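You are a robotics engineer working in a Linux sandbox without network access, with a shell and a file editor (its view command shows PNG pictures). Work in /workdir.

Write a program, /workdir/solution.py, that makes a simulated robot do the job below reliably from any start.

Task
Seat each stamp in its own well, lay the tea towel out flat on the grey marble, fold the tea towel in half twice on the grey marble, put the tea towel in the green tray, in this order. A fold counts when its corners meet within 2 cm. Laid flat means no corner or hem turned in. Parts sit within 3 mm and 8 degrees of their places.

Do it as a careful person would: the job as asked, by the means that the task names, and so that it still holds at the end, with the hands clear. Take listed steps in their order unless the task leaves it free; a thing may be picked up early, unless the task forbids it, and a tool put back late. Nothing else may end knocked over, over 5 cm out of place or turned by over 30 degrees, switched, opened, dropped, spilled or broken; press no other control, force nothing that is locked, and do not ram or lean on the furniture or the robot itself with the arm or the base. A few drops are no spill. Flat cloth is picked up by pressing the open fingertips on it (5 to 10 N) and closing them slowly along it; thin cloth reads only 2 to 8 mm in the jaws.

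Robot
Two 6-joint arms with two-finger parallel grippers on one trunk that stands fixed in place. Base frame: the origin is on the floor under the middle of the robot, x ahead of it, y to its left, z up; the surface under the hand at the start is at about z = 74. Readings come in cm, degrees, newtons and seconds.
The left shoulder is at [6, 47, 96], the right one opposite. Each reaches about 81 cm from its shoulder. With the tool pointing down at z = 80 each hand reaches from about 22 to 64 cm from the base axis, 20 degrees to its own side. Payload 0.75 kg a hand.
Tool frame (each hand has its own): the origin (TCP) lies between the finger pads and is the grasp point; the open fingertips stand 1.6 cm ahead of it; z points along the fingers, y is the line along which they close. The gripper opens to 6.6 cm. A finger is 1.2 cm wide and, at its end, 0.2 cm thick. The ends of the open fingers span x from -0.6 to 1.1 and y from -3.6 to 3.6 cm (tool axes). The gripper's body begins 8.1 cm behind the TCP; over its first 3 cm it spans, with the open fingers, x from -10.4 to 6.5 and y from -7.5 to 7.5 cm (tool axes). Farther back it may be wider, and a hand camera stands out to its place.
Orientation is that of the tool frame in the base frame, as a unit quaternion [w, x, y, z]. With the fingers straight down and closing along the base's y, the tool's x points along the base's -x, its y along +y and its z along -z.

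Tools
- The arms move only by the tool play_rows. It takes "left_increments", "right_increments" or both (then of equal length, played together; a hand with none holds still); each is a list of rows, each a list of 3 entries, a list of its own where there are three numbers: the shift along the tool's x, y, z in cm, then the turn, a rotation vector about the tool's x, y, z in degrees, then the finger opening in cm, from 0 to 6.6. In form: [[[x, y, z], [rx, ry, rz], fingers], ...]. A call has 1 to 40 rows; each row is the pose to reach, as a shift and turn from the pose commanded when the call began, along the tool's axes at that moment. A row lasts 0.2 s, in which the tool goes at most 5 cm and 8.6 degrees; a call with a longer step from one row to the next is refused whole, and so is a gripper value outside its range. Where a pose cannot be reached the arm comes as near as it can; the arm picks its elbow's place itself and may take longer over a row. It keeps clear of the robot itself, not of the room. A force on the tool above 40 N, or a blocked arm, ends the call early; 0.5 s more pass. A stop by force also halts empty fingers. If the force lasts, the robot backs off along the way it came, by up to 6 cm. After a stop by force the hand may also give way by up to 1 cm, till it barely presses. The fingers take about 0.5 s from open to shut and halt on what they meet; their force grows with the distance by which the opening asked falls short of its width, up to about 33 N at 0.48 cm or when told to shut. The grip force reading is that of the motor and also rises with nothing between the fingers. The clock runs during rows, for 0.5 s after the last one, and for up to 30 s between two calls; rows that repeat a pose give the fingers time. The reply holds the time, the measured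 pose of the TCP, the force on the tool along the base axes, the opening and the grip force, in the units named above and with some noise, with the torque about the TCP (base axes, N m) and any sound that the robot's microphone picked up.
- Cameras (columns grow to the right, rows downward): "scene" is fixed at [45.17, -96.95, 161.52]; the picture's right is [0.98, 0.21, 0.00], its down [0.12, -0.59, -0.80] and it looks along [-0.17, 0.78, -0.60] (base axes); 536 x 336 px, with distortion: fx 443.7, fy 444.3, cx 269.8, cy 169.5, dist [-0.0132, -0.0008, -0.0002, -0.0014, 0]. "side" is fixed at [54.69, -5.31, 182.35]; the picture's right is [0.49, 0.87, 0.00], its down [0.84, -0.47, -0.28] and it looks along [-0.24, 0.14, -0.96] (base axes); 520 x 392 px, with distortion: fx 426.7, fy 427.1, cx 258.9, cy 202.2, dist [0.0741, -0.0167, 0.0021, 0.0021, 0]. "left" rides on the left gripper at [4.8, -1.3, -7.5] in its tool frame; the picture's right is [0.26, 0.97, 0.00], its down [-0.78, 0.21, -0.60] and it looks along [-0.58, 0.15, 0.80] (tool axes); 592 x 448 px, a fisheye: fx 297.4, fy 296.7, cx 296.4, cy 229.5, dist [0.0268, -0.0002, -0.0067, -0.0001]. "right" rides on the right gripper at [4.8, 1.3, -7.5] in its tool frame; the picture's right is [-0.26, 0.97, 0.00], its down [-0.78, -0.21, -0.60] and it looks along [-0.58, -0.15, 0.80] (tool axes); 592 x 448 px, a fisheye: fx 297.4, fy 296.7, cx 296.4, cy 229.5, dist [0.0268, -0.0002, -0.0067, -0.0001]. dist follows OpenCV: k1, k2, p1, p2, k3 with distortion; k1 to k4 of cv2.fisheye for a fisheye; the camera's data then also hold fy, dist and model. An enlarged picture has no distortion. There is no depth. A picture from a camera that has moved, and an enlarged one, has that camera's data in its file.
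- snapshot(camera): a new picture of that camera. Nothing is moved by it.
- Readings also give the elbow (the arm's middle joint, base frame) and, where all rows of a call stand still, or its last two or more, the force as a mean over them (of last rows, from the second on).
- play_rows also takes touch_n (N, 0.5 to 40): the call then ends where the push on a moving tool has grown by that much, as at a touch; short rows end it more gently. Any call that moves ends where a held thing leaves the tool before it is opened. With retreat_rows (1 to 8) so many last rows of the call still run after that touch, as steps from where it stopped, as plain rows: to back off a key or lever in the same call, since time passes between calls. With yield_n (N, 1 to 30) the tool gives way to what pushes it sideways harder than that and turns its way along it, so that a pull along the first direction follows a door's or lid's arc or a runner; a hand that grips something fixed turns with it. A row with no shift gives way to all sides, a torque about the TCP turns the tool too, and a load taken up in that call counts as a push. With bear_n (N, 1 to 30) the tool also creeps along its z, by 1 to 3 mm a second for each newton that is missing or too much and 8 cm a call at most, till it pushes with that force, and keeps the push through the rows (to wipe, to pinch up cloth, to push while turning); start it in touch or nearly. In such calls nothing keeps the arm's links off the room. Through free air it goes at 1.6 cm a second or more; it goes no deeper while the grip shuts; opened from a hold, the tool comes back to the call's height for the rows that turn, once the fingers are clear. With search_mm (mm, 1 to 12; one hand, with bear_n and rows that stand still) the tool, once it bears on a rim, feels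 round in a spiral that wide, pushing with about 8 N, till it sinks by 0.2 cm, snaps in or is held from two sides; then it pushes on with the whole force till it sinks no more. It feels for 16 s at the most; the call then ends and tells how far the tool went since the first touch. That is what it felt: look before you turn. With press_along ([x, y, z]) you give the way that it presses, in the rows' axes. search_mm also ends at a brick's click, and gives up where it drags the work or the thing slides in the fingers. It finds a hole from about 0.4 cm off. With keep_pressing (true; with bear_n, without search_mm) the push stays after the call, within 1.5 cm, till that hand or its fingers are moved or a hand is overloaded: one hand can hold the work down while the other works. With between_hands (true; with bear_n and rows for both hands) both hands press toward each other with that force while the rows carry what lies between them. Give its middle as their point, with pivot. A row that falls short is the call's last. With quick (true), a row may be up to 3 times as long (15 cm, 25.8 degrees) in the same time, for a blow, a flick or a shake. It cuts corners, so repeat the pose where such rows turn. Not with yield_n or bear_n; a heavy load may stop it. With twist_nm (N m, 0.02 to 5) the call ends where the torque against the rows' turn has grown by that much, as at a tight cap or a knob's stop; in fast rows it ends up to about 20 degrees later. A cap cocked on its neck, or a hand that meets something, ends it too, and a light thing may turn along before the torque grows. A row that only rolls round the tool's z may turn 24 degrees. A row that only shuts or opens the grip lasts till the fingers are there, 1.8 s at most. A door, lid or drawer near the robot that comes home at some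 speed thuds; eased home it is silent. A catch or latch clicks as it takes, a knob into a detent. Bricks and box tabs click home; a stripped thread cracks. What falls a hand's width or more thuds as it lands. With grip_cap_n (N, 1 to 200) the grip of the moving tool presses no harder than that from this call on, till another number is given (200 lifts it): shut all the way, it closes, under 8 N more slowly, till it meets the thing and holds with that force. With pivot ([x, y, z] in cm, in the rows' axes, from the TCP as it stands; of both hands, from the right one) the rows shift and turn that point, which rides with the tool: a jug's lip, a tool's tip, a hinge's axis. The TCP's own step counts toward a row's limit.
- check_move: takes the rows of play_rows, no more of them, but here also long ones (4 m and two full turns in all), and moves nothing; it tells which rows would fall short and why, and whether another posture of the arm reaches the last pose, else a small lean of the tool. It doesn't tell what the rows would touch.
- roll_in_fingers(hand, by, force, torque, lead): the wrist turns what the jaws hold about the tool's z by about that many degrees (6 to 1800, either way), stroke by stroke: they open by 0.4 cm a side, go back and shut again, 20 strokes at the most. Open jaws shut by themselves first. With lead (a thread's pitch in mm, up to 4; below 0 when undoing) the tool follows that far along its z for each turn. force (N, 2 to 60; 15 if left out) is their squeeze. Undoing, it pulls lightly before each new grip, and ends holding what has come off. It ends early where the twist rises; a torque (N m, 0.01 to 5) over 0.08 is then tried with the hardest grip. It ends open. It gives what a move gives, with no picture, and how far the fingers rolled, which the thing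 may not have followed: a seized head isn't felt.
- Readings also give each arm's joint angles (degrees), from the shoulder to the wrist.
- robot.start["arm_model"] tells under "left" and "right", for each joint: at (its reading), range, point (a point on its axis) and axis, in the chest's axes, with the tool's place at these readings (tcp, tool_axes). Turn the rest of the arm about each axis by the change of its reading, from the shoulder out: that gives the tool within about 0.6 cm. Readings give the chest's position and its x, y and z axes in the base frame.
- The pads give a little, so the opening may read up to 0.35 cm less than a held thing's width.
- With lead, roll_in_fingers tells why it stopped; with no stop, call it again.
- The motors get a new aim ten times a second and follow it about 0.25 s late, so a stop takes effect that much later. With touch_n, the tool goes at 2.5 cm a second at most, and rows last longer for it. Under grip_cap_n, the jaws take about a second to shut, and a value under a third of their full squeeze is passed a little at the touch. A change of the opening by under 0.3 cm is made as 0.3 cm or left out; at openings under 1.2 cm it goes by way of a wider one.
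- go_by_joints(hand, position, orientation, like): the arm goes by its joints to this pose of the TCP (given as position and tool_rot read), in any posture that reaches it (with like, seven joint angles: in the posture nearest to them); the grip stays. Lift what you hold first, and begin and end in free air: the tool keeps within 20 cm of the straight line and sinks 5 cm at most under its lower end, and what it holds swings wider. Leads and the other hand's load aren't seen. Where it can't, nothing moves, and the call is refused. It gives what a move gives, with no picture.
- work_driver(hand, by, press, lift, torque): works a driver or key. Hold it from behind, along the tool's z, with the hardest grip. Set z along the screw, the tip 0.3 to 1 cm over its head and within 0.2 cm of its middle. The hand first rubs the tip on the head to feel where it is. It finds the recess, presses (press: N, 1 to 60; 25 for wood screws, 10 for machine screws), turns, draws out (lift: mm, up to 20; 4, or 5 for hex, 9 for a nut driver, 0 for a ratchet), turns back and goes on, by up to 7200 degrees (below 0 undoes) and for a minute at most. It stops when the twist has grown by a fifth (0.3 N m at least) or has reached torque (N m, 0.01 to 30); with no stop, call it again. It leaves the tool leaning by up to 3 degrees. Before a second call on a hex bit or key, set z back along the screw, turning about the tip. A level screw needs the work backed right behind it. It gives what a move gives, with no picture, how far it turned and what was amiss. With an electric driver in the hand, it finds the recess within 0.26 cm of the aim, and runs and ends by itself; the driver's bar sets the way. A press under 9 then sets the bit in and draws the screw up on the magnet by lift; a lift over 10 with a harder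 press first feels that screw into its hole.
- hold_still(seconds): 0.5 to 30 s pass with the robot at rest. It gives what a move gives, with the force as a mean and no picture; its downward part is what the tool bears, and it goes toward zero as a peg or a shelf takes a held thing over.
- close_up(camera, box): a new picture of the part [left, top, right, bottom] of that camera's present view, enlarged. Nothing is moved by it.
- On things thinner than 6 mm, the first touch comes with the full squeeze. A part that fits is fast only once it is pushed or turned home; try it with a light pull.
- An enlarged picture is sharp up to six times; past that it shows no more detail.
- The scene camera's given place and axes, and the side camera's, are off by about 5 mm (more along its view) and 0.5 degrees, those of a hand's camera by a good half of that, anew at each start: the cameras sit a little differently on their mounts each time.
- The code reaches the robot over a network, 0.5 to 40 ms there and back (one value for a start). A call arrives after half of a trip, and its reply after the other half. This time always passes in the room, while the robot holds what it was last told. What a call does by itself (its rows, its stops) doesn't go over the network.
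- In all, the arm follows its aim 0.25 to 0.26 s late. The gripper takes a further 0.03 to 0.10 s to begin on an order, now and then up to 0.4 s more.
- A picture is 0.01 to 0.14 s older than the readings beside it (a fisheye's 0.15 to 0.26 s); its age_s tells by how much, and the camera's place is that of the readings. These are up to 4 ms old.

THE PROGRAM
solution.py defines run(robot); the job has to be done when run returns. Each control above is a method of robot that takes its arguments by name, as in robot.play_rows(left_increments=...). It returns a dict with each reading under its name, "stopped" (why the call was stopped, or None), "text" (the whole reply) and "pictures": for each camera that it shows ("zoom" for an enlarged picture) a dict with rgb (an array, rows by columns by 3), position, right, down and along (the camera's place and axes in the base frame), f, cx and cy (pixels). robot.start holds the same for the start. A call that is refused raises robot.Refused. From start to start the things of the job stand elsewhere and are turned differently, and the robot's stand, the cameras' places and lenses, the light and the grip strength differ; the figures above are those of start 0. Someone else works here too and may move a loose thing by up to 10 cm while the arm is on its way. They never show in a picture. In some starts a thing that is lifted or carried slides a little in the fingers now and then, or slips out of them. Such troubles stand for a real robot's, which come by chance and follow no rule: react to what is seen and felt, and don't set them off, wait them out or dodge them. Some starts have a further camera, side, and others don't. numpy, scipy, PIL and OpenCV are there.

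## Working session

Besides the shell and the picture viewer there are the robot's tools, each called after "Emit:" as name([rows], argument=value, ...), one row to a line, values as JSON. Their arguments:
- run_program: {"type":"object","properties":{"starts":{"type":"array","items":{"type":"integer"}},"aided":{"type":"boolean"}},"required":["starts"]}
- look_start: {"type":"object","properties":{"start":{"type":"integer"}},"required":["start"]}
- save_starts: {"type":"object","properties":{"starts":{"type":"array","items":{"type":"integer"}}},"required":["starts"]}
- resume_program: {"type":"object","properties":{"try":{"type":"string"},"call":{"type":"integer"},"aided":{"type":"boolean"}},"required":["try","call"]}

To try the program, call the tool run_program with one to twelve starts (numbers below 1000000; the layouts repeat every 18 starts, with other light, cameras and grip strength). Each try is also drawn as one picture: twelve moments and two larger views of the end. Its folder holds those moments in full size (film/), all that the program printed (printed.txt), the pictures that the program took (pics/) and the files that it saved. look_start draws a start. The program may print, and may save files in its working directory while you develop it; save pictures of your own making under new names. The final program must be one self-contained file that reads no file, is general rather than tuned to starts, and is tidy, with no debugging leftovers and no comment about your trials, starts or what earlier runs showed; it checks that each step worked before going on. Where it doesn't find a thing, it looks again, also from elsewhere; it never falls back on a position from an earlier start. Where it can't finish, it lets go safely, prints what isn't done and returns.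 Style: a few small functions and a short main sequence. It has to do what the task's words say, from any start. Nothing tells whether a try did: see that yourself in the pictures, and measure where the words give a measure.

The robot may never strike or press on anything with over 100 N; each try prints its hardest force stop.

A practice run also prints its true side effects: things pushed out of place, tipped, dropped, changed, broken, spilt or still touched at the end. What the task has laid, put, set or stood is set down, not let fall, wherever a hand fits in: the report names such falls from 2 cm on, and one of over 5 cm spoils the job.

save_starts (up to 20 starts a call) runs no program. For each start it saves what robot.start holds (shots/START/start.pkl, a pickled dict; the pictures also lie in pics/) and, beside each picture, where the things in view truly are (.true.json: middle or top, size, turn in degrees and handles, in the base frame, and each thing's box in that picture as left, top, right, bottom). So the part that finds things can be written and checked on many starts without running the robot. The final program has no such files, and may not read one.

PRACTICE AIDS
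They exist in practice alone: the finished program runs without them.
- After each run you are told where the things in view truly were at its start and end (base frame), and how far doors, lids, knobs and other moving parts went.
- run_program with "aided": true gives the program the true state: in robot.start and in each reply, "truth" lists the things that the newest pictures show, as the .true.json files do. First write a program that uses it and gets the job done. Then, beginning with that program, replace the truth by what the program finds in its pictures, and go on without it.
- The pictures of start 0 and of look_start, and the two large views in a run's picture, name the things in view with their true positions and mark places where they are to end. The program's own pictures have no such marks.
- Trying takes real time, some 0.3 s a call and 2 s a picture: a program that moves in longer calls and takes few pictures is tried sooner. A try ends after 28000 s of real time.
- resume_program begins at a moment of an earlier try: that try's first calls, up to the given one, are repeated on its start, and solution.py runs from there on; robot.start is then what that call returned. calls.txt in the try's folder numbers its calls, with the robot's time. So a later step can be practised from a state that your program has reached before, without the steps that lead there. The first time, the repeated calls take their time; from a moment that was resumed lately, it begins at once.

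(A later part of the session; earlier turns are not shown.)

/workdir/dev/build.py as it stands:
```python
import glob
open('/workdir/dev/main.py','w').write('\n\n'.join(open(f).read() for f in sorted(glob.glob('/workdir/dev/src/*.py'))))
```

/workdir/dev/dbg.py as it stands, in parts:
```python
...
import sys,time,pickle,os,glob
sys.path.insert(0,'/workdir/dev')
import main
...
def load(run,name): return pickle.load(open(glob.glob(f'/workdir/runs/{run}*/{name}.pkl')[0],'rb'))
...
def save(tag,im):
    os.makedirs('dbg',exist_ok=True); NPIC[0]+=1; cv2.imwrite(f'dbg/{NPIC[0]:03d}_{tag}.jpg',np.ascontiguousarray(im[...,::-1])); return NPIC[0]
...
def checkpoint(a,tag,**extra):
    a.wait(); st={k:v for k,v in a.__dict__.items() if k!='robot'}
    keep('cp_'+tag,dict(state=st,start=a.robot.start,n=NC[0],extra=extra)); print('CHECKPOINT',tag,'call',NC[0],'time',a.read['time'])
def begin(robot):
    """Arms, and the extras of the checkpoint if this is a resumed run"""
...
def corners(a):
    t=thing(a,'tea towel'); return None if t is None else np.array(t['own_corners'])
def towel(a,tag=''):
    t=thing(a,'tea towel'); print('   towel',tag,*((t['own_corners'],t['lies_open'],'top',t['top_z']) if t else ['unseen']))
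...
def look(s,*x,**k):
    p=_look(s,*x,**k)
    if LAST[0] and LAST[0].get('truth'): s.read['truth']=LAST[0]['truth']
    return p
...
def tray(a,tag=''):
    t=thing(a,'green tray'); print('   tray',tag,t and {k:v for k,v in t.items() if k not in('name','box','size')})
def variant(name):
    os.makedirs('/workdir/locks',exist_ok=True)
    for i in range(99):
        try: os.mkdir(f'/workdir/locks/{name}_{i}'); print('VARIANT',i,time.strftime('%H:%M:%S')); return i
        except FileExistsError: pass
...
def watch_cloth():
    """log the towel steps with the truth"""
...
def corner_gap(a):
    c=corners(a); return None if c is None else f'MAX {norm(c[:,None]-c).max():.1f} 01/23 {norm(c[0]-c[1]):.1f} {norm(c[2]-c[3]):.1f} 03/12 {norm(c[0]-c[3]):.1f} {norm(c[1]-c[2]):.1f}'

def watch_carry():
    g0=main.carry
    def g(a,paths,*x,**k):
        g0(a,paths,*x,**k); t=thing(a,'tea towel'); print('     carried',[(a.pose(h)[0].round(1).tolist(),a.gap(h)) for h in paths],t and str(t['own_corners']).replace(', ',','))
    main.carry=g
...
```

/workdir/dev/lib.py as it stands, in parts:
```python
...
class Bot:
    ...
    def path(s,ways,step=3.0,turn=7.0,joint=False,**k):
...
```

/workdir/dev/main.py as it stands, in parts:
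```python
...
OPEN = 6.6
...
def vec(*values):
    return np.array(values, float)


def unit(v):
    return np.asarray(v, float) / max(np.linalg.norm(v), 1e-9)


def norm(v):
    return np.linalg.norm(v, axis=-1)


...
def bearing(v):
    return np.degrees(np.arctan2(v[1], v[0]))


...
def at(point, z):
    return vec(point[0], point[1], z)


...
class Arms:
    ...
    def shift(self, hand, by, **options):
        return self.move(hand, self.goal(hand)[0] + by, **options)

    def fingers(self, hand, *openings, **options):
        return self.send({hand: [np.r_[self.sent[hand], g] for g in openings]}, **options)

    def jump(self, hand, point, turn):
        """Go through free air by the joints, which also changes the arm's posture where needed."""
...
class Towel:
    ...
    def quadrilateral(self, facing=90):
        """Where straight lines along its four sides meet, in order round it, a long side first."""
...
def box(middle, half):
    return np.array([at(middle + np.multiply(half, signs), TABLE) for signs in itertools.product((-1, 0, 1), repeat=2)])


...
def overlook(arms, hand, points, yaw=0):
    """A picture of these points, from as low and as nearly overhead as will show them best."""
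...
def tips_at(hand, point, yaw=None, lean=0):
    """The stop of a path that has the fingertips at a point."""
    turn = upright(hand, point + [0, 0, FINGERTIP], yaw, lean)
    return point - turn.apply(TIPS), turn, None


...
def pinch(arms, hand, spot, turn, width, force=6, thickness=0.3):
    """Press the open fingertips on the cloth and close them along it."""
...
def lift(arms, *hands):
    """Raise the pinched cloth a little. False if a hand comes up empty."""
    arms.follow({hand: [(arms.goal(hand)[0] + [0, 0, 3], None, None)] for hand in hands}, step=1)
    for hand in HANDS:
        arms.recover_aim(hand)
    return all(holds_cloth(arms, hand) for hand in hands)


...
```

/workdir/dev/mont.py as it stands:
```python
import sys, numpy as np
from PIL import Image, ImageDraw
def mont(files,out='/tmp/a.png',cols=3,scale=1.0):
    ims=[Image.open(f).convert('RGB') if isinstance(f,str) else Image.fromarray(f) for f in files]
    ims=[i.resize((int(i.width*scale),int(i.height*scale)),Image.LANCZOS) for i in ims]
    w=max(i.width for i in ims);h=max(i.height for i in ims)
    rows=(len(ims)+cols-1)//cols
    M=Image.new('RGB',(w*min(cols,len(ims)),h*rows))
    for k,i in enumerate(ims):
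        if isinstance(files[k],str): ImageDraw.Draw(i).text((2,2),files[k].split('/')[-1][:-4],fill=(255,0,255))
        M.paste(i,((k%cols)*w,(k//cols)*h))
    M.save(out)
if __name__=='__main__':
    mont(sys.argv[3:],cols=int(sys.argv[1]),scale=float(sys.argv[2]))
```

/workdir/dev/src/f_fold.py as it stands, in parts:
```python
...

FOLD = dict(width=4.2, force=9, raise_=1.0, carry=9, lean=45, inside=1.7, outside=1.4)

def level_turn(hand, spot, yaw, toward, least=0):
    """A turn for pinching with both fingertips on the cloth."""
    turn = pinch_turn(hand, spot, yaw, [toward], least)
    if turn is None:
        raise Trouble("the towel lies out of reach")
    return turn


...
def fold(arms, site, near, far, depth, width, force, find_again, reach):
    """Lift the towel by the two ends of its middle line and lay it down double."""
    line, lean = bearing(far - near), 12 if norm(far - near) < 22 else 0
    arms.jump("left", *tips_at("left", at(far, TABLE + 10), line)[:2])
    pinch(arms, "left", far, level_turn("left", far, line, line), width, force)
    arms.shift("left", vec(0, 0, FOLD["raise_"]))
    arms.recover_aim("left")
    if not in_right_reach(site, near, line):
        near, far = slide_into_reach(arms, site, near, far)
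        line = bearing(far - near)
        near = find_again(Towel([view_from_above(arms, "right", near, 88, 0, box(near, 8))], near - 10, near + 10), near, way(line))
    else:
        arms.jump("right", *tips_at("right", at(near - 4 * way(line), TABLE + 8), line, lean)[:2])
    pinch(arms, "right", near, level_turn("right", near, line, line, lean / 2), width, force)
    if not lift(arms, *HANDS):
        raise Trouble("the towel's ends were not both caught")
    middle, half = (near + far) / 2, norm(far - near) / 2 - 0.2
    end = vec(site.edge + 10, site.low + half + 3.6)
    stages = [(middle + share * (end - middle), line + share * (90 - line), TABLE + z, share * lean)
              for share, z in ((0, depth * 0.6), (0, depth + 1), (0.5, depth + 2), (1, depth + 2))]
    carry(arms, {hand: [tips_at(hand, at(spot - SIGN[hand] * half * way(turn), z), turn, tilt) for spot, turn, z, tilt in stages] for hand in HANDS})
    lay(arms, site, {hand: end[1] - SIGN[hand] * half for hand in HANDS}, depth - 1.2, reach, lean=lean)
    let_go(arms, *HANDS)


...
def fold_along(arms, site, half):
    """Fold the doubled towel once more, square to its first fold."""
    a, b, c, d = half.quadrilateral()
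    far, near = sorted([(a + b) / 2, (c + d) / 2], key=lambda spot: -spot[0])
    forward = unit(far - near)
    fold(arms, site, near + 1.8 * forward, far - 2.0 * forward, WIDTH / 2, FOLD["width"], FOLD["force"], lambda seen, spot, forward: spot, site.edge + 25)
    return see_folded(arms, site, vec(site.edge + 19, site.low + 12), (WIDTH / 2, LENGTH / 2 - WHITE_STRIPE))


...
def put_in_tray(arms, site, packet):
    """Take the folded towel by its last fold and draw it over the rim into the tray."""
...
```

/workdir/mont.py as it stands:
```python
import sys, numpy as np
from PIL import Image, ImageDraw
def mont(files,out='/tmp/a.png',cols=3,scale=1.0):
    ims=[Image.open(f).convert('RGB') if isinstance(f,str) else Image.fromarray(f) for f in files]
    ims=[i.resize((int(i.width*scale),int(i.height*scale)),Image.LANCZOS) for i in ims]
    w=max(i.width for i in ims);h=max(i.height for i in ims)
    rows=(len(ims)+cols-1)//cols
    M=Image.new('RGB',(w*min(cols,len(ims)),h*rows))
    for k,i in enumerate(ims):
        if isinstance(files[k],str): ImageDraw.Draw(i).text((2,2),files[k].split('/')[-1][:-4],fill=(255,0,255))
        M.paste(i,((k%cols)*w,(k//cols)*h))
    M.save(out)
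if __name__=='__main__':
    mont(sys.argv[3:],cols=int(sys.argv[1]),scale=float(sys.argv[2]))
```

Emit:
resume_program(try="054_start5", call=178, aided=true)

```text
start 5: the program ran to its end; ended at 396 s after 40 calls; force stops 0; side effects: none; picture: runs/055_start5/film.png
truly, at the start (base frame, cm): round biscuit stamp middle [28.0, -28.7, 77.2], turned -90.0 degrees; square biscuit stamp middle [37.0, -12.3, 77.2], turned -32.0 degrees; six-sided biscuit stamp middle [28.0, -21.5, 77.2], turned -75.0 degrees; oval biscuit stamp middle [34.5, -21.5, 77.2], turned -40.0 degrees; three-sided biscuit stamp middle [35.0, -29.0, 77.2], turned -125.0 degrees; diamond biscuit stamp middle [28.3, -11.5, 77.2], turned 63.0 degrees; oblong biscuit stamp middle [40.7, -21.5, 77.2], turned -80.0 degrees; tea towel middle [40.1, 14.5, 75.9], its own corners [[42.6, 0.1, 74.1], [46.3, 14.8, 74.1], [33.3, 25.6, 74.1], [31.4, 11.6, 74.2]], 23% lying open; grey marble top [41.0, 15.0, 74.0], turned -90.0 degrees; towel tray top [40.1, 47.7, 74.4], turned -83.0 degrees; drying board middle [40.5, -21.5, 74.5], turned -90.0 degrees; stamp holder middle [50.8, -21.5, 75.8], turned -90.0 degrees; skinning box front clip middle [37.0, -35.1, 74.6], turned to 0.0 degrees (shut 0.0, open 90.0); green tray middle [40.1, 47.7, 75.1], turned -83.0 degrees; skinning box lid middle [37.0, -42.5, 75.7], turned -180.0 degrees; skinning box right clip middle [26.7, -42.5, 74.6], turned to 0.0 degrees (shut 0.0, open 90.0)
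truly, at the end (base frame, cm): round biscuit stamp middle [28.0, -28.7, 77.2], turned -90.0 degrees; square biscuit stamp middle [37.0, -12.3, 77.2], turned -32.0 degrees; six-sided biscuit stamp middle [28.0, -21.5, 77.2], turned -75.0 degrees; oval biscuit stamp middle [34.5, -21.5, 77.2], turned -40.0 degrees; three-sided biscuit stamp middle [35.0, -29.0, 77.2], turned -125.0 degrees; diamond biscuit stamp middle [28.3, -11.5, 77.2], turned 63.0 degrees; oblong biscuit stamp middle [40.7, -21.5, 77.2], turned -80.0 degrees; tea towel middle [41.2, 42.2, 75.5], its own corners [[53.0, 42.7, 74.5], [47.1, 32.1, 74.1], [45.4, 27.2, 74.6], [54.4, 44.5, 76.5]], 30% lying open; grey marble top [41.0, 15.0, 74.0], turned -90.0 degrees; towel tray top [40.1, 47.7, 74.4], turned -83.0 degrees; grid middle [30.5, -64.0, 76.4], turned -90.0 degrees; skinning box back clip middle [37.0, -49.8, 74.6], turned to 0.0 degrees (shut 0.0, open 90.0); skinning box right clip middle [26.7, -42.5, 74.6], turned to 0.0 degrees (shut 0.0, open 90.0); skinning box middle [46.0, -64.0, 77.5], turned -90.0 degrees; skinning box lid middle [37.0, -42.5, 75.7], turned -180.0 degrees; green tray middle [40.1, 47.7, 75.1], turned -83.0 degrees
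truly, parts that move: skinning box front clip turns from 0 (shut) to 90 (open) degrees: 0 at the start, 0 to 0 on the way, 0 at the end; skinning box right clip turns from 0 (shut) to 90 (open) degrees: 0 at the start, 0 to 0 on the way, 0 at the end; skinning box back clip turns from 0 (shut) to 90 (open) degrees: 0 at the start, 0 to 0 on the way, 0 at the end; skinning box left clip turns from 0 (shut) to 90 (open) degrees: 0 at the start, 0 to 0 on the way, 0 at the end
```

```bash
cd /workdir; r=$(ls -d runs/* | tail -1); echo $r; cut -c1-250 $r/log.txt; ls $r/dbg
```

```text
runs/055_start5
resumed /workdir/runs/054_start5/cp_half.pkl
[317s/173] pinch left spot [45.6  7.3] miss [ 0.5 -0.3  0.2] lean 1 w 4.2 gap 0.73 nearest c3 23.9
[338s/235] pinch right spot [28.6  7.6] miss [0.  0.5 0.4] lean 6 w 4.2 gap 0.43 nearest c0 13.5
[340s/241] lift left right True [0.32, 0.22] [[25.7,-4.9,74.2],[26.3,-5.2,74.1],[29.6,22.5,74.7],[29.0,21.7,74.5]] 0.43 top 78.8
     carried [([29.1, 11.5, 92.7], 0.32), ([29.3, -6.0, 92.7], 0.22)] [[28.9,-8.2,78.0],[31.0,0.6,74.1],[24.9,-0.5,74.9],[29.4,-6.8,77.1]]
     carried [([43.9, 11.4, 77.5], 0.32), ([44.2, -6.1, 77.2], 0.22)] [[35.0,-7.6,74.3],[40.2,1.5,74.1],[34.8,-2.4,74.8],[30.6,-6.5,74.1]]
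[351s/288] lay [[35.0,-7.6,74.3],[40.2,1.5,74.1],[34.8,-2.4,74.8],[30.6,-6.5,74.1]] 0.23 top 78.5
[355s/296] let_go left right [[34.9,-7.6,74.3],[40.2,1.5,74.1],[34.7,-2.4,74.5],[30.4,-6.4,74.2]] 0.25 top 78.5
[361s/303] see_folded sides [19.16 15.18 20.   16.49] misfit 1.26 [[34.9,-7.6,74.3],[40.2,1.5,74.1],[34.7,-2.4,74.5],[30.4,-6.4,74.2]] 0.25 top 78.5 MAX 12.6 01/23 10.5 5.9 03/12 4.7 6.8
CHECKPOINT packet call 204 time 361.7
[378s/338] pinch left spot [46.4  3.5] miss [ 0.2 -0.3  0.2] lean 4 w 3.0999999999999996 gap 0.19 nearest c1 6.5
[380s/342] lift left True [0.19] [[35.6,-7.7,74.3],[40.4,1.3,74.1],[34.8,-2.2,74.8],[31.6,-6.2,74.1]] 0.25 top 78.3
     carried [([39.2, 47.8, 82.0], 0.16)] [[52.1,38.0,74.1],[47.2,26.9,74.1],[45.5,22.0,74.8],[54.4,37.6,76.6]]
     carried [([38.3, 55.2, 77.7], 0.16)] [[53.0,42.8,74.5],[47.1,32.1,74.1],[45.4,27.2,74.7],[54.3,44.5,76.5]]
   tray  {'centre': [40.1, 47.7, 75.1], 'yaw': -83.0, 'tilt': 0, 'foot_top_z': [74.0, 76.2]}
   towel  [[53.0, 42.7, 74.5], [47.1, 32.1, 74.1], [45.4, 27.2, 74.6], [54.4, 44.5, 76.5]] 0.3 top 78.7
MAX 19.6 01/23 12.1 19.6 03/12 3.0 5.2
001.pkl
001_see_folded.jpg
002_end.jpg
```

```bash
cd /workdir
python3 - <<'E'
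p='/workdir/dev/src/f_fold.py'; s=open(p).read()
s=s.replace('FOLD = dict(width=4.2,','FOLD = dict(near=1.8, rwidth=None, rforce=None, hook=None, width=4.2,')
s=s.replace('''    pinch(arms, "right", near, level_turn("right", near, line, line, lean / 2), width, force)''','''    if FOLD["hook"]: FOLD["hook"]()
    pinch(arms, "right", near, level_turn("right", near, line, line, lean / 2), FOLD["rwidth"] or width, FOLD["rforce"] or force, 0.6)''')
s=s.replace('near + 1.8 * forward','near + FOLD["near"] * forward')
open(p,'w').write(s)
E
python3 dev/build.py
cat > solution.py <<'E'
import sys; sys.path.insert(0,'/workdir/dev')
from dbg import *
def run(robot):
    a,cp=begin(robot); site=cp['site']; tag=cp['tag']; seen=cp['seen']; v=variant('r056')
    watch_cloth(); watch_carry(); F=main.FOLD
    def peek():
        a.fingers('right',OPEN); save('tent',a.look('right')['rgb']); towel(a)
    F['hook']=peek
    try:
        if v==0: F.update(raise_=9,near=3.0)
        if v==1: F.update(rwidth=5.6,rforce=15)
        if v==2:
            q=seen.quadrilateral(); far,near=sorted([(q[0]+q[1])/2,(q[2]+q[3])/2],key=lambda s:-s[0]); f=unit(far-near); line=bearing(f)
            a.jump('left',*tips_at('left',at(far,84),line)[:2])
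            for d in (4,9,14):
                main.pinch(a,'left',far-d*f,level_turn('left',far-d*f,line,line),4.2,9,0.8); main.lift(a,'left'); a.shift('left',vec(0,0,-2.5)); a.fingers('left',2,2,2); a.shift('left',vec(0,0,5)); towel(a)
        seen=main.fold_along(a,site,seen); checkpoint(a,'packet',site=site,seen=seen)
        c=corners(a)
        if norm(c[:,None]-c).max()<3.5:
            main.put_in_tray(a,site,seen); tray(a)
            pic=overlook(a,'left',box(site.tray,(14,11)),-90); save('end',pic['rgb']); towel(a); print(corner_gap(a))
    except (Trouble,robot.Refused) as e:
        print('FAILED',repr(e))
    except Exception:
        import traceback; print(traceback.format_exc())
E
```

```text
(no output)
```

Emit:
resume_program(try="054_start5", call=178, aided=true)

```text
start 5: the program ran to its end; ended at 343 s after 20 calls; force stops 1, the hardest at 40 N; side effects: tea towel is still touched; picture: runs/056_start5/film.png
truly, at the start (base frame, cm): round biscuit stamp middle [28.0, -28.7, 77.2], turned -90.0 degrees; square biscuit stamp middle [37.0, -12.3, 77.2], turned -32.0 degrees; six-sided biscuit stamp middle [28.0, -21.5, 77.2], turned -75.0 degrees; oval biscuit stamp middle [34.5, -21.5, 77.2], turned -40.0 degrees; three-sided biscuit stamp middle [35.0, -29.0, 77.2], turned -125.0 degrees; diamond biscuit stamp middle [28.3, -11.5, 77.2], turned 63.0 degrees; oblong biscuit stamp middle [40.7, -21.5, 77.2], turned -80.0 degrees; tea towel middle [40.1, 14.5, 75.9], its own corners [[42.6, 0.1, 74.1], [46.3, 14.8, 74.1], [33.3, 25.6, 74.1], [31.4, 11.6, 74.2]], 23% lying open; grey marble top [41.0, 15.0, 74.0], turned -90.0 degrees; towel tray top [40.1, 47.7, 74.4], turned -83.0 degrees; drying board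 middle [40.5, -21.5, 74.5], turned -90.0 degrees; stamp holder middle [50.8, -21.5, 75.8], turned -90.0 degrees; skinning box front clip middle [37.0, -35.1, 74.6], turned to 0.0 degrees (shut 0.0, open 90.0); green tray middle [40.1, 47.7, 75.1], turned -83.0 degrees; skinning box lid middle [37.0, -42.5, 75.7], turned -180.0 degrees; skinning box right clip middle [26.7, -42.5, 74.6], turned to 0.0 degrees (shut 0.0, open 90.0)
truly, at the end (base frame, cm): round biscuit stamp middle [28.0, -28.7, 77.2], turned -90.0 degrees; square biscuit stamp middle [37.0, -12.3, 77.2], turned -32.0 degrees; six-sided biscuit stamp middle [28.0, -21.5, 77.2], turned -75.0 degrees; oval biscuit stamp middle [34.5, -21.5, 77.2], turned -40.0 degrees; three-sided biscuit stamp middle [35.0, -29.0, 77.2], turned -125.0 degrees; diamond biscuit stamp middle [28.3, -11.5, 77.2], turned 63.0 degrees; oblong biscuit stamp middle [40.7, -21.5, 77.2], turned -80.0 degrees; tea towel middle [38.9, 7.0, 76.6], its own corners [[30.3, -3.8, 74.1], [30.4, -3.4, 74.1], [30.3, 17.6, 74.7], [29.7, 17.0, 74.7]], 28% lying open; grey marble top [41.0, 15.0, 74.0], turned -90.0 degrees; towel tray top [40.1, 47.7, 74.4], turned -83.0 degrees; stamp holder middle [50.8, -21.5, 75.8], turned -90.0 degrees; drying board middle [40.5, -21.5, 74.5], turned -90.0 degrees; green tray middle [40.1, 47.7, 75.1], turned -83.0 degrees; skinning box front clip middle [37.0, -35.1, 74.6], turned to 0.0 degrees (shut 0.0, open 90.0)
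truly, parts that move: skinning box front clip turns from 0 (shut) to 90 (open) degrees: 0 at the start, 0 to 0 on the way, 0 at the end; skinning box right clip turns from 0 (shut) to 90 (open) degrees: 0 at the start, 0 to 0 on the way, 0 at the end; skinning box back clip turns from 0 (shut) to 90 (open) degrees: 0 at the start, 0 to 0 on the way, 0 at the end
```

Emit:
resume_program(try="054_start5", call=178, aided=true)

```text
start 5: the program ran to its end; ended at 381 s after 36 calls; force stops 0; side effects: none; picture: runs/057_start5/film.png
truly, at the start (base frame, cm): round biscuit stamp middle [28.0, -28.7, 77.2], turned -90.0 degrees; square biscuit stamp middle [37.0, -12.3, 77.2], turned -32.0 degrees; six-sided biscuit stamp middle [28.0, -21.5, 77.2], turned -75.0 degrees; oval biscuit stamp middle [34.5, -21.5, 77.2], turned -40.0 degrees; three-sided biscuit stamp middle [35.0, -29.0, 77.2], turned -125.0 degrees; diamond biscuit stamp middle [28.3, -11.5, 77.2], turned 63.0 degrees; oblong biscuit stamp middle [40.7, -21.5, 77.2], turned -80.0 degrees; tea towel middle [40.1, 14.5, 75.9], its own corners [[42.6, 0.1, 74.1], [46.3, 14.8, 74.1], [33.3, 25.6, 74.1], [31.4, 11.6, 74.2]], 23% lying open; grey marble top [41.0, 15.0, 74.0], turned -90.0 degrees; towel tray top [40.1, 47.7, 74.4], turned -83.0 degrees; drying board middle [40.5, -21.5, 74.5], turned -90.0 degrees; stamp holder middle [50.8, -21.5, 75.8], turned -90.0 degrees; skinning box front clip middle [37.0, -35.1, 74.6], turned to 0.0 degrees (shut 0.0, open 90.0); green tray middle [40.1, 47.7, 75.1], turned -83.0 degrees; skinning box lid middle [37.0, -42.5, 75.7], turned -180.0 degrees; skinning box right clip middle [26.7, -42.5, 74.6], turned to 0.0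 degrees (shut 0.0, open 90.0)
truly, at the end (base frame, cm): round biscuit stamp middle [28.0, -28.7, 77.2], turned -90.0 degrees; square biscuit stamp middle [37.0, -12.3, 77.2], turned -32.0 degrees; six-sided biscuit stamp middle [28.0, -21.5, 77.2], turned -75.0 degrees; oval biscuit stamp middle [34.5, -21.5, 77.2], turned -40.0 degrees; three-sided biscuit stamp middle [35.0, -29.0, 77.2], turned -125.0 degrees; diamond biscuit stamp middle [28.3, -11.5, 77.2], turned 63.0 degrees; oblong biscuit stamp middle [40.7, -21.5, 77.2], turned -80.0 degrees; tea towel middle [40.4, 1.7, 74.4], its own corners [[33.8, -9.6, 74.2], [33.0, -8.8, 74.3], [31.5, -7.9, 74.9], [32.7, -8.2, 74.6]], 26% lying open; grey marble top [41.0, 15.0, 74.0], turned -90.0 degrees; towel tray top [40.1, 47.7, 74.4], turned -83.0 degrees; stamp holder middle [50.8, -21.5, 75.8], turned -90.0 degrees; drying board middle [40.5, -21.5, 74.5], turned -90.0 degrees; grid middle [30.5, -64.0, 76.4], turned -90.0 degrees; skinning box back clip middle [37.0, -49.8, 74.6], turned to 0.0 degrees (shut 0.0, open 90.0); skinning box right clip middle [26.7, -42.5, 74.6], turned to 0.0 degrees (shut 0.0, open 90.0); skinning box middle [46.0, -64.0, 77.5], turned -90.0 degrees
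truly, parts that move: skinning box front clip turns from 0 (shut) to 90 (open) degrees: 0 at the start, 0 to 0 on the way, 0 at the end; skinning box right clip turns from 0 (shut) to 90 (open) degrees: 0 at the start, 0 to 0 on the way, 0 at the end; skinning box back clip turns from 0 (shut) to 90 (open) degrees: 0 at the start, 0 to 0 on the way, 0 at the end; skinning box left clip turns from 0 (shut) to 90 (open) degrees: 0 at the start, 0 to 0 on the way, 0 at the end
```

Emit:
resume_program(try="054_start5", call=178, aided=true)

```text
start 5: the program ran to its end; ended at 421 s after 61 calls; force stops 0; side effects: none; picture: runs/058_start5/film.png
truly, at the start (base frame, cm): round biscuit stamp middle [28.0, -28.7, 77.2], turned -90.0 degrees; square biscuit stamp middle [37.0, -12.3, 77.2], turned -32.0 degrees; six-sided biscuit stamp middle [28.0, -21.5, 77.2], turned -75.0 degrees; oval biscuit stamp middle [34.5, -21.5, 77.2], turned -40.0 degrees; three-sided biscuit stamp middle [35.0, -29.0, 77.2], turned -125.0 degrees; diamond biscuit stamp middle [28.3, -11.5, 77.2], turned 63.0 degrees; oblong biscuit stamp middle [40.7, -21.5, 77.2], turned -80.0 degrees; tea towel middle [40.1, 14.5, 75.9], its own corners [[42.6, 0.1, 74.1], [46.3, 14.8, 74.1], [33.3, 25.6, 74.1], [31.4, 11.6, 74.2]], 23% lying open; grey marble top [41.0, 15.0, 74.0], turned -90.0 degrees; towel tray top [40.1, 47.7, 74.4], turned -83.0 degrees; drying board middle [40.5, -21.5, 74.5], turned -90.0 degrees; stamp holder middle [50.8, -21.5, 75.8], turned -90.0 degrees; skinning box front clip middle [37.0, -35.1, 74.6], turned to 0.0 degrees (shut 0.0, open 90.0); green tray middle [40.1, 47.7, 75.1], turned -83.0 degrees; skinning box lid middle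 [37.0, -42.5, 75.7], turned -180.0 degrees; skinning box right clip middle [26.7, -42.5, 74.6], turned to 0.0 degrees (shut 0.0, open 90.0)
truly, at the end (base frame, cm): round biscuit stamp middle [28.0, -28.7, 77.2], turned -90.0 degrees; square biscuit stamp middle [37.0, -12.3, 77.2], turned -32.0 degrees; six-sided biscuit stamp middle [28.0, -21.5, 77.2], turned -75.0 degrees; oval biscuit stamp middle [34.5, -21.5, 77.2], turned -40.0 degrees; three-sided biscuit stamp middle [35.0, -29.0, 77.2], turned -125.0 degrees; diamond biscuit stamp middle [28.3, -11.5, 77.2], turned 63.0 degrees; oblong biscuit stamp middle [40.7, -21.5, 77.2], turned -80.0 degrees; tea towel middle [40.1, 3.4, 74.4], its own corners [[32.9, -8.0, 74.2], [32.4, -7.2, 74.5], [32.6, -6.9, 75.4], [36.6, -8.1, 75.0]], 26% lying open; grey marble top [41.0, 15.0, 74.0], turned -90.0 degrees; towel tray top [40.1, 47.7, 74.4], turned -83.0 degrees; grid middle [30.5, -64.0, 76.4], turned -90.0 degrees; skinning box back clip middle [37.0, -49.8, 74.6], turned to 0.0 degrees (shut 0.0, open 90.0); skinning box right clip middle [26.7, -42.5, 74.6], turned to 0.0 degrees (shut 0.0, open 90.0); skinning box middle [46.0, -64.0, 77.5], turned -90.0 degrees; skinning box lid middle [37.0, -42.5, 75.7], turned -180.0 degrees; skinning box front clip middle [37.0, -35.1, 74.6], turned to 0.0 degrees (shut 0.0, open 90.0)
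truly, parts that move: skinning box front clip turns from 0 (shut) to 90 (open) degrees: 0 at the start, 0 to 0 on the way, 0 at the end; skinning box right clip turns from 0 (shut) to 90 (open) degrees: 0 at the start, 0 to 0 on the way, 0 at the end; skinning box back clip turns from 0 (shut) to 90 (open) degrees: 0 at the start, 0 to 0 on the way, 0 at the end; skinning box left clip turns from 0 (shut) to 90 (open) degrees: 0 at the start, 0 to 0 on the way, 0 at the end
```

```bash
cd /workdir; for r in $(ls -d runs/* | tail -3); do echo $r; cut -c1-230 $r/log.txt | grep -v "^resumed\|^VARI"; done; python3 dev/mont.py 4 0.6 $(for r in $(ls -d runs/* | tail -3); do ls $r/dbg/*.jpg; done)
```

```text
runs/056_start5
[318s/29] pinch left spot [45.6  7.3] miss [ 0.5 -0.2  0.1] lean 1 w 4.2 gap 0.35 nearest c3 24.1
   towel  [[30.5, -6.9, 74.1], [30.7, -6.4, 74.1], [31.7, 21.7, 74.6], [31.4, 21.3, 74.8]] 0.39 top 83.9
[341s/124] pinch right spot [29.8  7.5] miss [-0.   0.5  0.4] lean 8 w 4.2 gap 0.51 nearest c3 11.8
[342s/130] lift left right True [0.35, 0.46] [[31.4,-4.5,74.1],[31.5,-4.0,74.1],[31.9,19.3,74.7],[31.4,18.7,74.7]] 0.31 top 86.6
   note: 343.5 play_rows ['stopped in row 5 (right hand): the force on the tool passed its limit at 40 N (the readings are from after the stop) (hand on the other arm); the commanded pose is now the measured one']
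FAILED Trouble('the arms were held up')
runs/057_start5
[318s/31] pinch left spot [45.6  7.3] miss [ 0.5 -0.2  0.2] lean 1 w 4.2 gap 0.86 nearest c3 23.8
   towel  [[27.2, -8.3, 74.1], [27.3, -7.8, 74.1], [29.4, 23.1, 74.5], [29.1, 22.6, 74.7]] 0.47 top 76.5
[340s/143] pinch right spot [28.6  7.6] miss [0.2 0.6 0.4] lean 7 w 5.6 gap 0.35 nearest c1 12.7
[341s/150] lift left right True [0.32, 0.35] [[25.6,-4.8,74.1],[25.8,-4.4,74.1],[28.6,21.8,74.8],[27.9,20.7,74.3]] 0.42 top 78.9
     carried [([29.1, 11.3, 92.7], 0.3), ([29.3, -6.1, 92.9], 0.32)] [[29.5,-9.1,79.2],[29.0,-8.5,78.2],[28.1,-7.9,77.1],[28.6,-8.4,78.6]]
     carried [([44.2, 11.1, 77.5], 0.3), ([44.1, -6.2, 77.5], 0.32)] [[33.7,-9.7,74.2],[32.9,-9.0,74.3],[31.1,-8.2,74.8],[32.3,-8.5,74.5]]
[353s/216] lay [[33.7,-9.7,74.2],[32.9,-9.0,74.3],[31.1,-8.2,74.8],[32.3,-8.5,74.5]] 0.23 top 78.2
[361s/240] let_go left right [[33.6,-9.7,74.2],[32.8,-9.0,74.3],[31.0,-8.1,74.8],[32.3,-8.5,74.5]] 0.26 top 76.3
[367s/249] see_folded sides [20.19 17.   20.94 14.63] misfit 1.46 [[33.6,-9.7,74.2],[32.8,-9.0,74.3],[31.0,-8.1,74.8],[32.3,-8.5,74.5]] 0.26 top 76.3 MAX 3.1 01/23 1.1 1.4 03/12 1.8 2.1
CHECKPOINT packet call 207 time 368.2
[380s/273] pinch left spot [47.4  2.9] miss [ 0.2 -0.4  0.3] lean 9 w 3.0999999999999996 gap 0.0 nearest c3 18.3
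[381s/278] lift left False [0.0] [[33.8,-9.6,74.2],[33.0,-8.8,74.3],[31.5,-7.9,74.9],[32.7,-8.2,74.6]] 0.26 top 76.4
FAILED Trouble('the folded towel was not caught')
runs/058_start5
[322s/36] pinch left spot [43.6  7.4] miss [ 0.3 -0.4  0.1] lean 1 w 4.2 gap 0.49 nearest c3 21.8
[324s/41] lift left True [0.46] [[27.0,-8.2,74.1],[27.2,-7.7,74.1],[29.0,23.0,74.7],[28.9,22.5,74.8]] 0.47 top 78.2
   towel  [[26.8, -8.2, 74.1], [27.0, -7.7, 74.1], [28.7, 23.4, 74.7], [28.7, 23.0, 74.8]] 0.48 top 76.1
[338s/75] pinch left spot [38.6  7.4] miss [ 0.1 -0.2  0.1] lean 1 w 4.2 gap 0.81 nearest c3 17.0
[339s/80] lift left True [0.78] [[27.0,-7.6,74.1],[27.2,-7.2,74.1],[28.9,22.2,74.9],[28.9,21.2,74.4]] 0.45 top 77.8
   towel  [[26.9, -8.0, 74.1], [27.0, -7.6, 74.1], [28.8, 23.0, 74.9], [28.9, 21.9, 74.4]] 0.47 top 76.4
   note: 352.9 play_rows ['stopped in row 2 (left hand): the held thing left the tool; the commanded pose is now the measured one']
[355s/117] pinch left spot [33.6  7.5] miss [ 0.4 -0.8  0.1] lean 2 w 4.2 gap 0.46 nearest c3 13.2
[356s/123] lift left True [0.3] [[26.6,-7.1,74.1],[26.8,-6.8,74.1],[27.6,19.7,75.0],[27.2,16.9,74.5]] 0.43 top 79.0
   towel  [[26.8, -7.9, 74.1], [26.9, -7.6, 74.1], [28.2, 21.4, 75.0], [27.6, 18.6, 74.5]] 0.46 top 76.6
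[371s/155] pinch left spot [45.6  7.3] miss [ 0.3 -0.1  0.1] lean 1 w 4.2 gap 0.3 nearest c3 20.5
   towel  [[27.8, -7.7, 74.1], [28.0, -7.4, 74.1], [29.7, 21.3, 75.0], [28.9, 18.6, 74.5]] 0.43 top 77.2
[397s/253] pinch right spot [28.6  7.6] miss [0.1 0.5 0.3] lean 7 w 4.2 gap 0.54 nearest c3 8.8
[399s/258] lift left right True [0.3, 0.51] [[26.9,-4.8,74.2],[27.1,-4.6,74.1],[29.2,19.7,75.0],[28.0,16.0,74.4]] 0.39 top 80.0
     carried [([29.2, 11.5, 92.7], 0.27), ([29.3, -5.8, 92.7], 0.51)] [[29.3,-7.1,78.4],[28.9,-6.5,78.1],[28.0,-6.4,78.4],[29.0,-7.1,82.8]]
     carried [([44.2, 11.2, 77.5], 0.3), ([44.1, -5.7, 77.2], 0.49)] [[33.1,-8.1,74.2],[32.6,-7.2,74.5],[32.8,-6.9,75.4],[37.0,-8.0,74.9]]
[411s/337] lay [[33.1,-8.1,74.2],[32.6,-7.2,74.5],[32.8,-6.9,75.4],[37.0,-8.0,74.9]] 0.22 top 78.6
[414s/348] let_go left right [[32.9,-8.0,74.2],[32.4,-7.2,74.5],[32.6,-6.9,75.4],[36.6,-8.1,75.0]] 0.26 top 76.5
[420s/356] see_folded sides [19.4  16.54 20.64 15.56] misfit 1.11 [[32.9,-8.0,74.2],[32.4,-7.2,74.5],[32.6,-6.9,75.4],[36.6,-8.1,75.0]] 0.26 top 76.5 MAX 4.3 01/23 1.0 4.2 03/12 3.8 1.0
CHECKPOINT packet call 239 time 421.1
```

View /tmp/a.png

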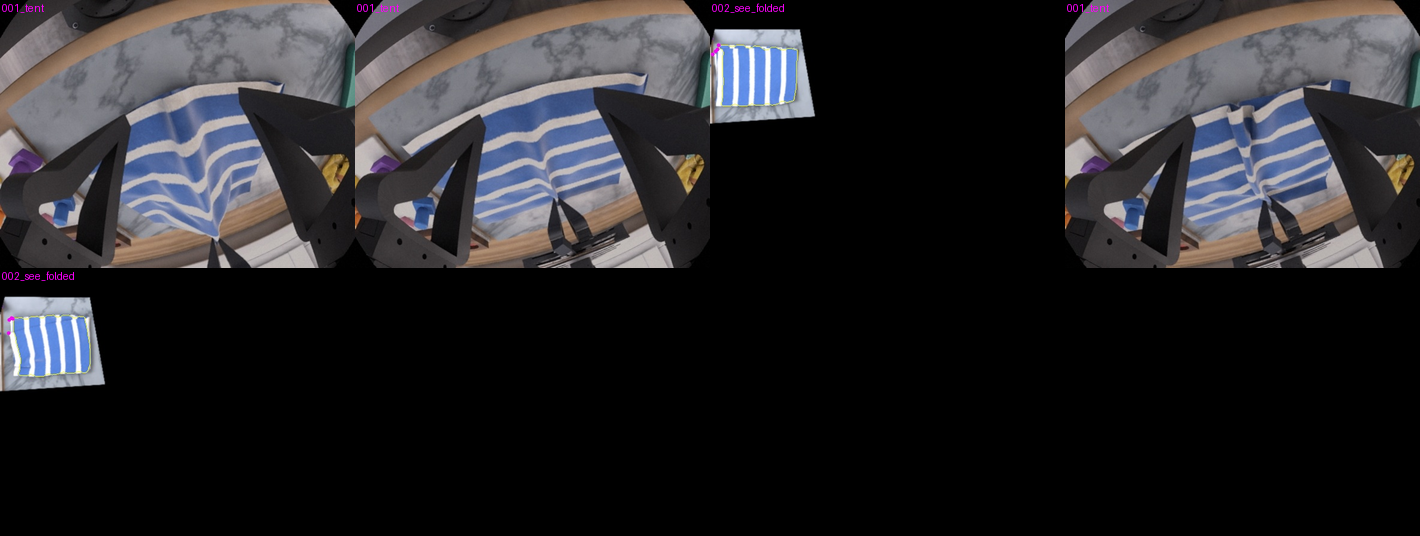

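```bash
cd /workdir; ls runs/057_start5/film runs/057_start5/pics; python3 - <<'E'
import pickle,glob
from PIL import Image
d=pickle.load(open('/workdir/runs/057_start5/dbg/002.pkl','rb')); a=Image.fromarray(d['pic'][0]['rgb'])
fs=sorted(glob.glob('/workdir/runs/057_start5/film/*'))
b=Image.open(fs[-1]); print(a.size,b.size,fs[-1])
M=Image.new('RGB',(a.width+b.width,max(a.height,b.height))); M.paste(a,(0,0)); M.paste(b,(a.width,0)); M.save('/tmp/a.png')
E
```

```text
runs/057_start5/film:
00_304s.png
01_304s.png
02_322s.png
03_322s.png
04_340s.png
05_340s.png
06_360s.png
07_360s.png
08_380s.png
09_380s.png
10_381s.png
11_381s.png

runs/057_start5/pics:
228_right.json
228_right.png
246_zoom.json
246_zoom.png
(592, 592) (640, 400) /workdir/runs/057_start5/film/11_381s.png
```

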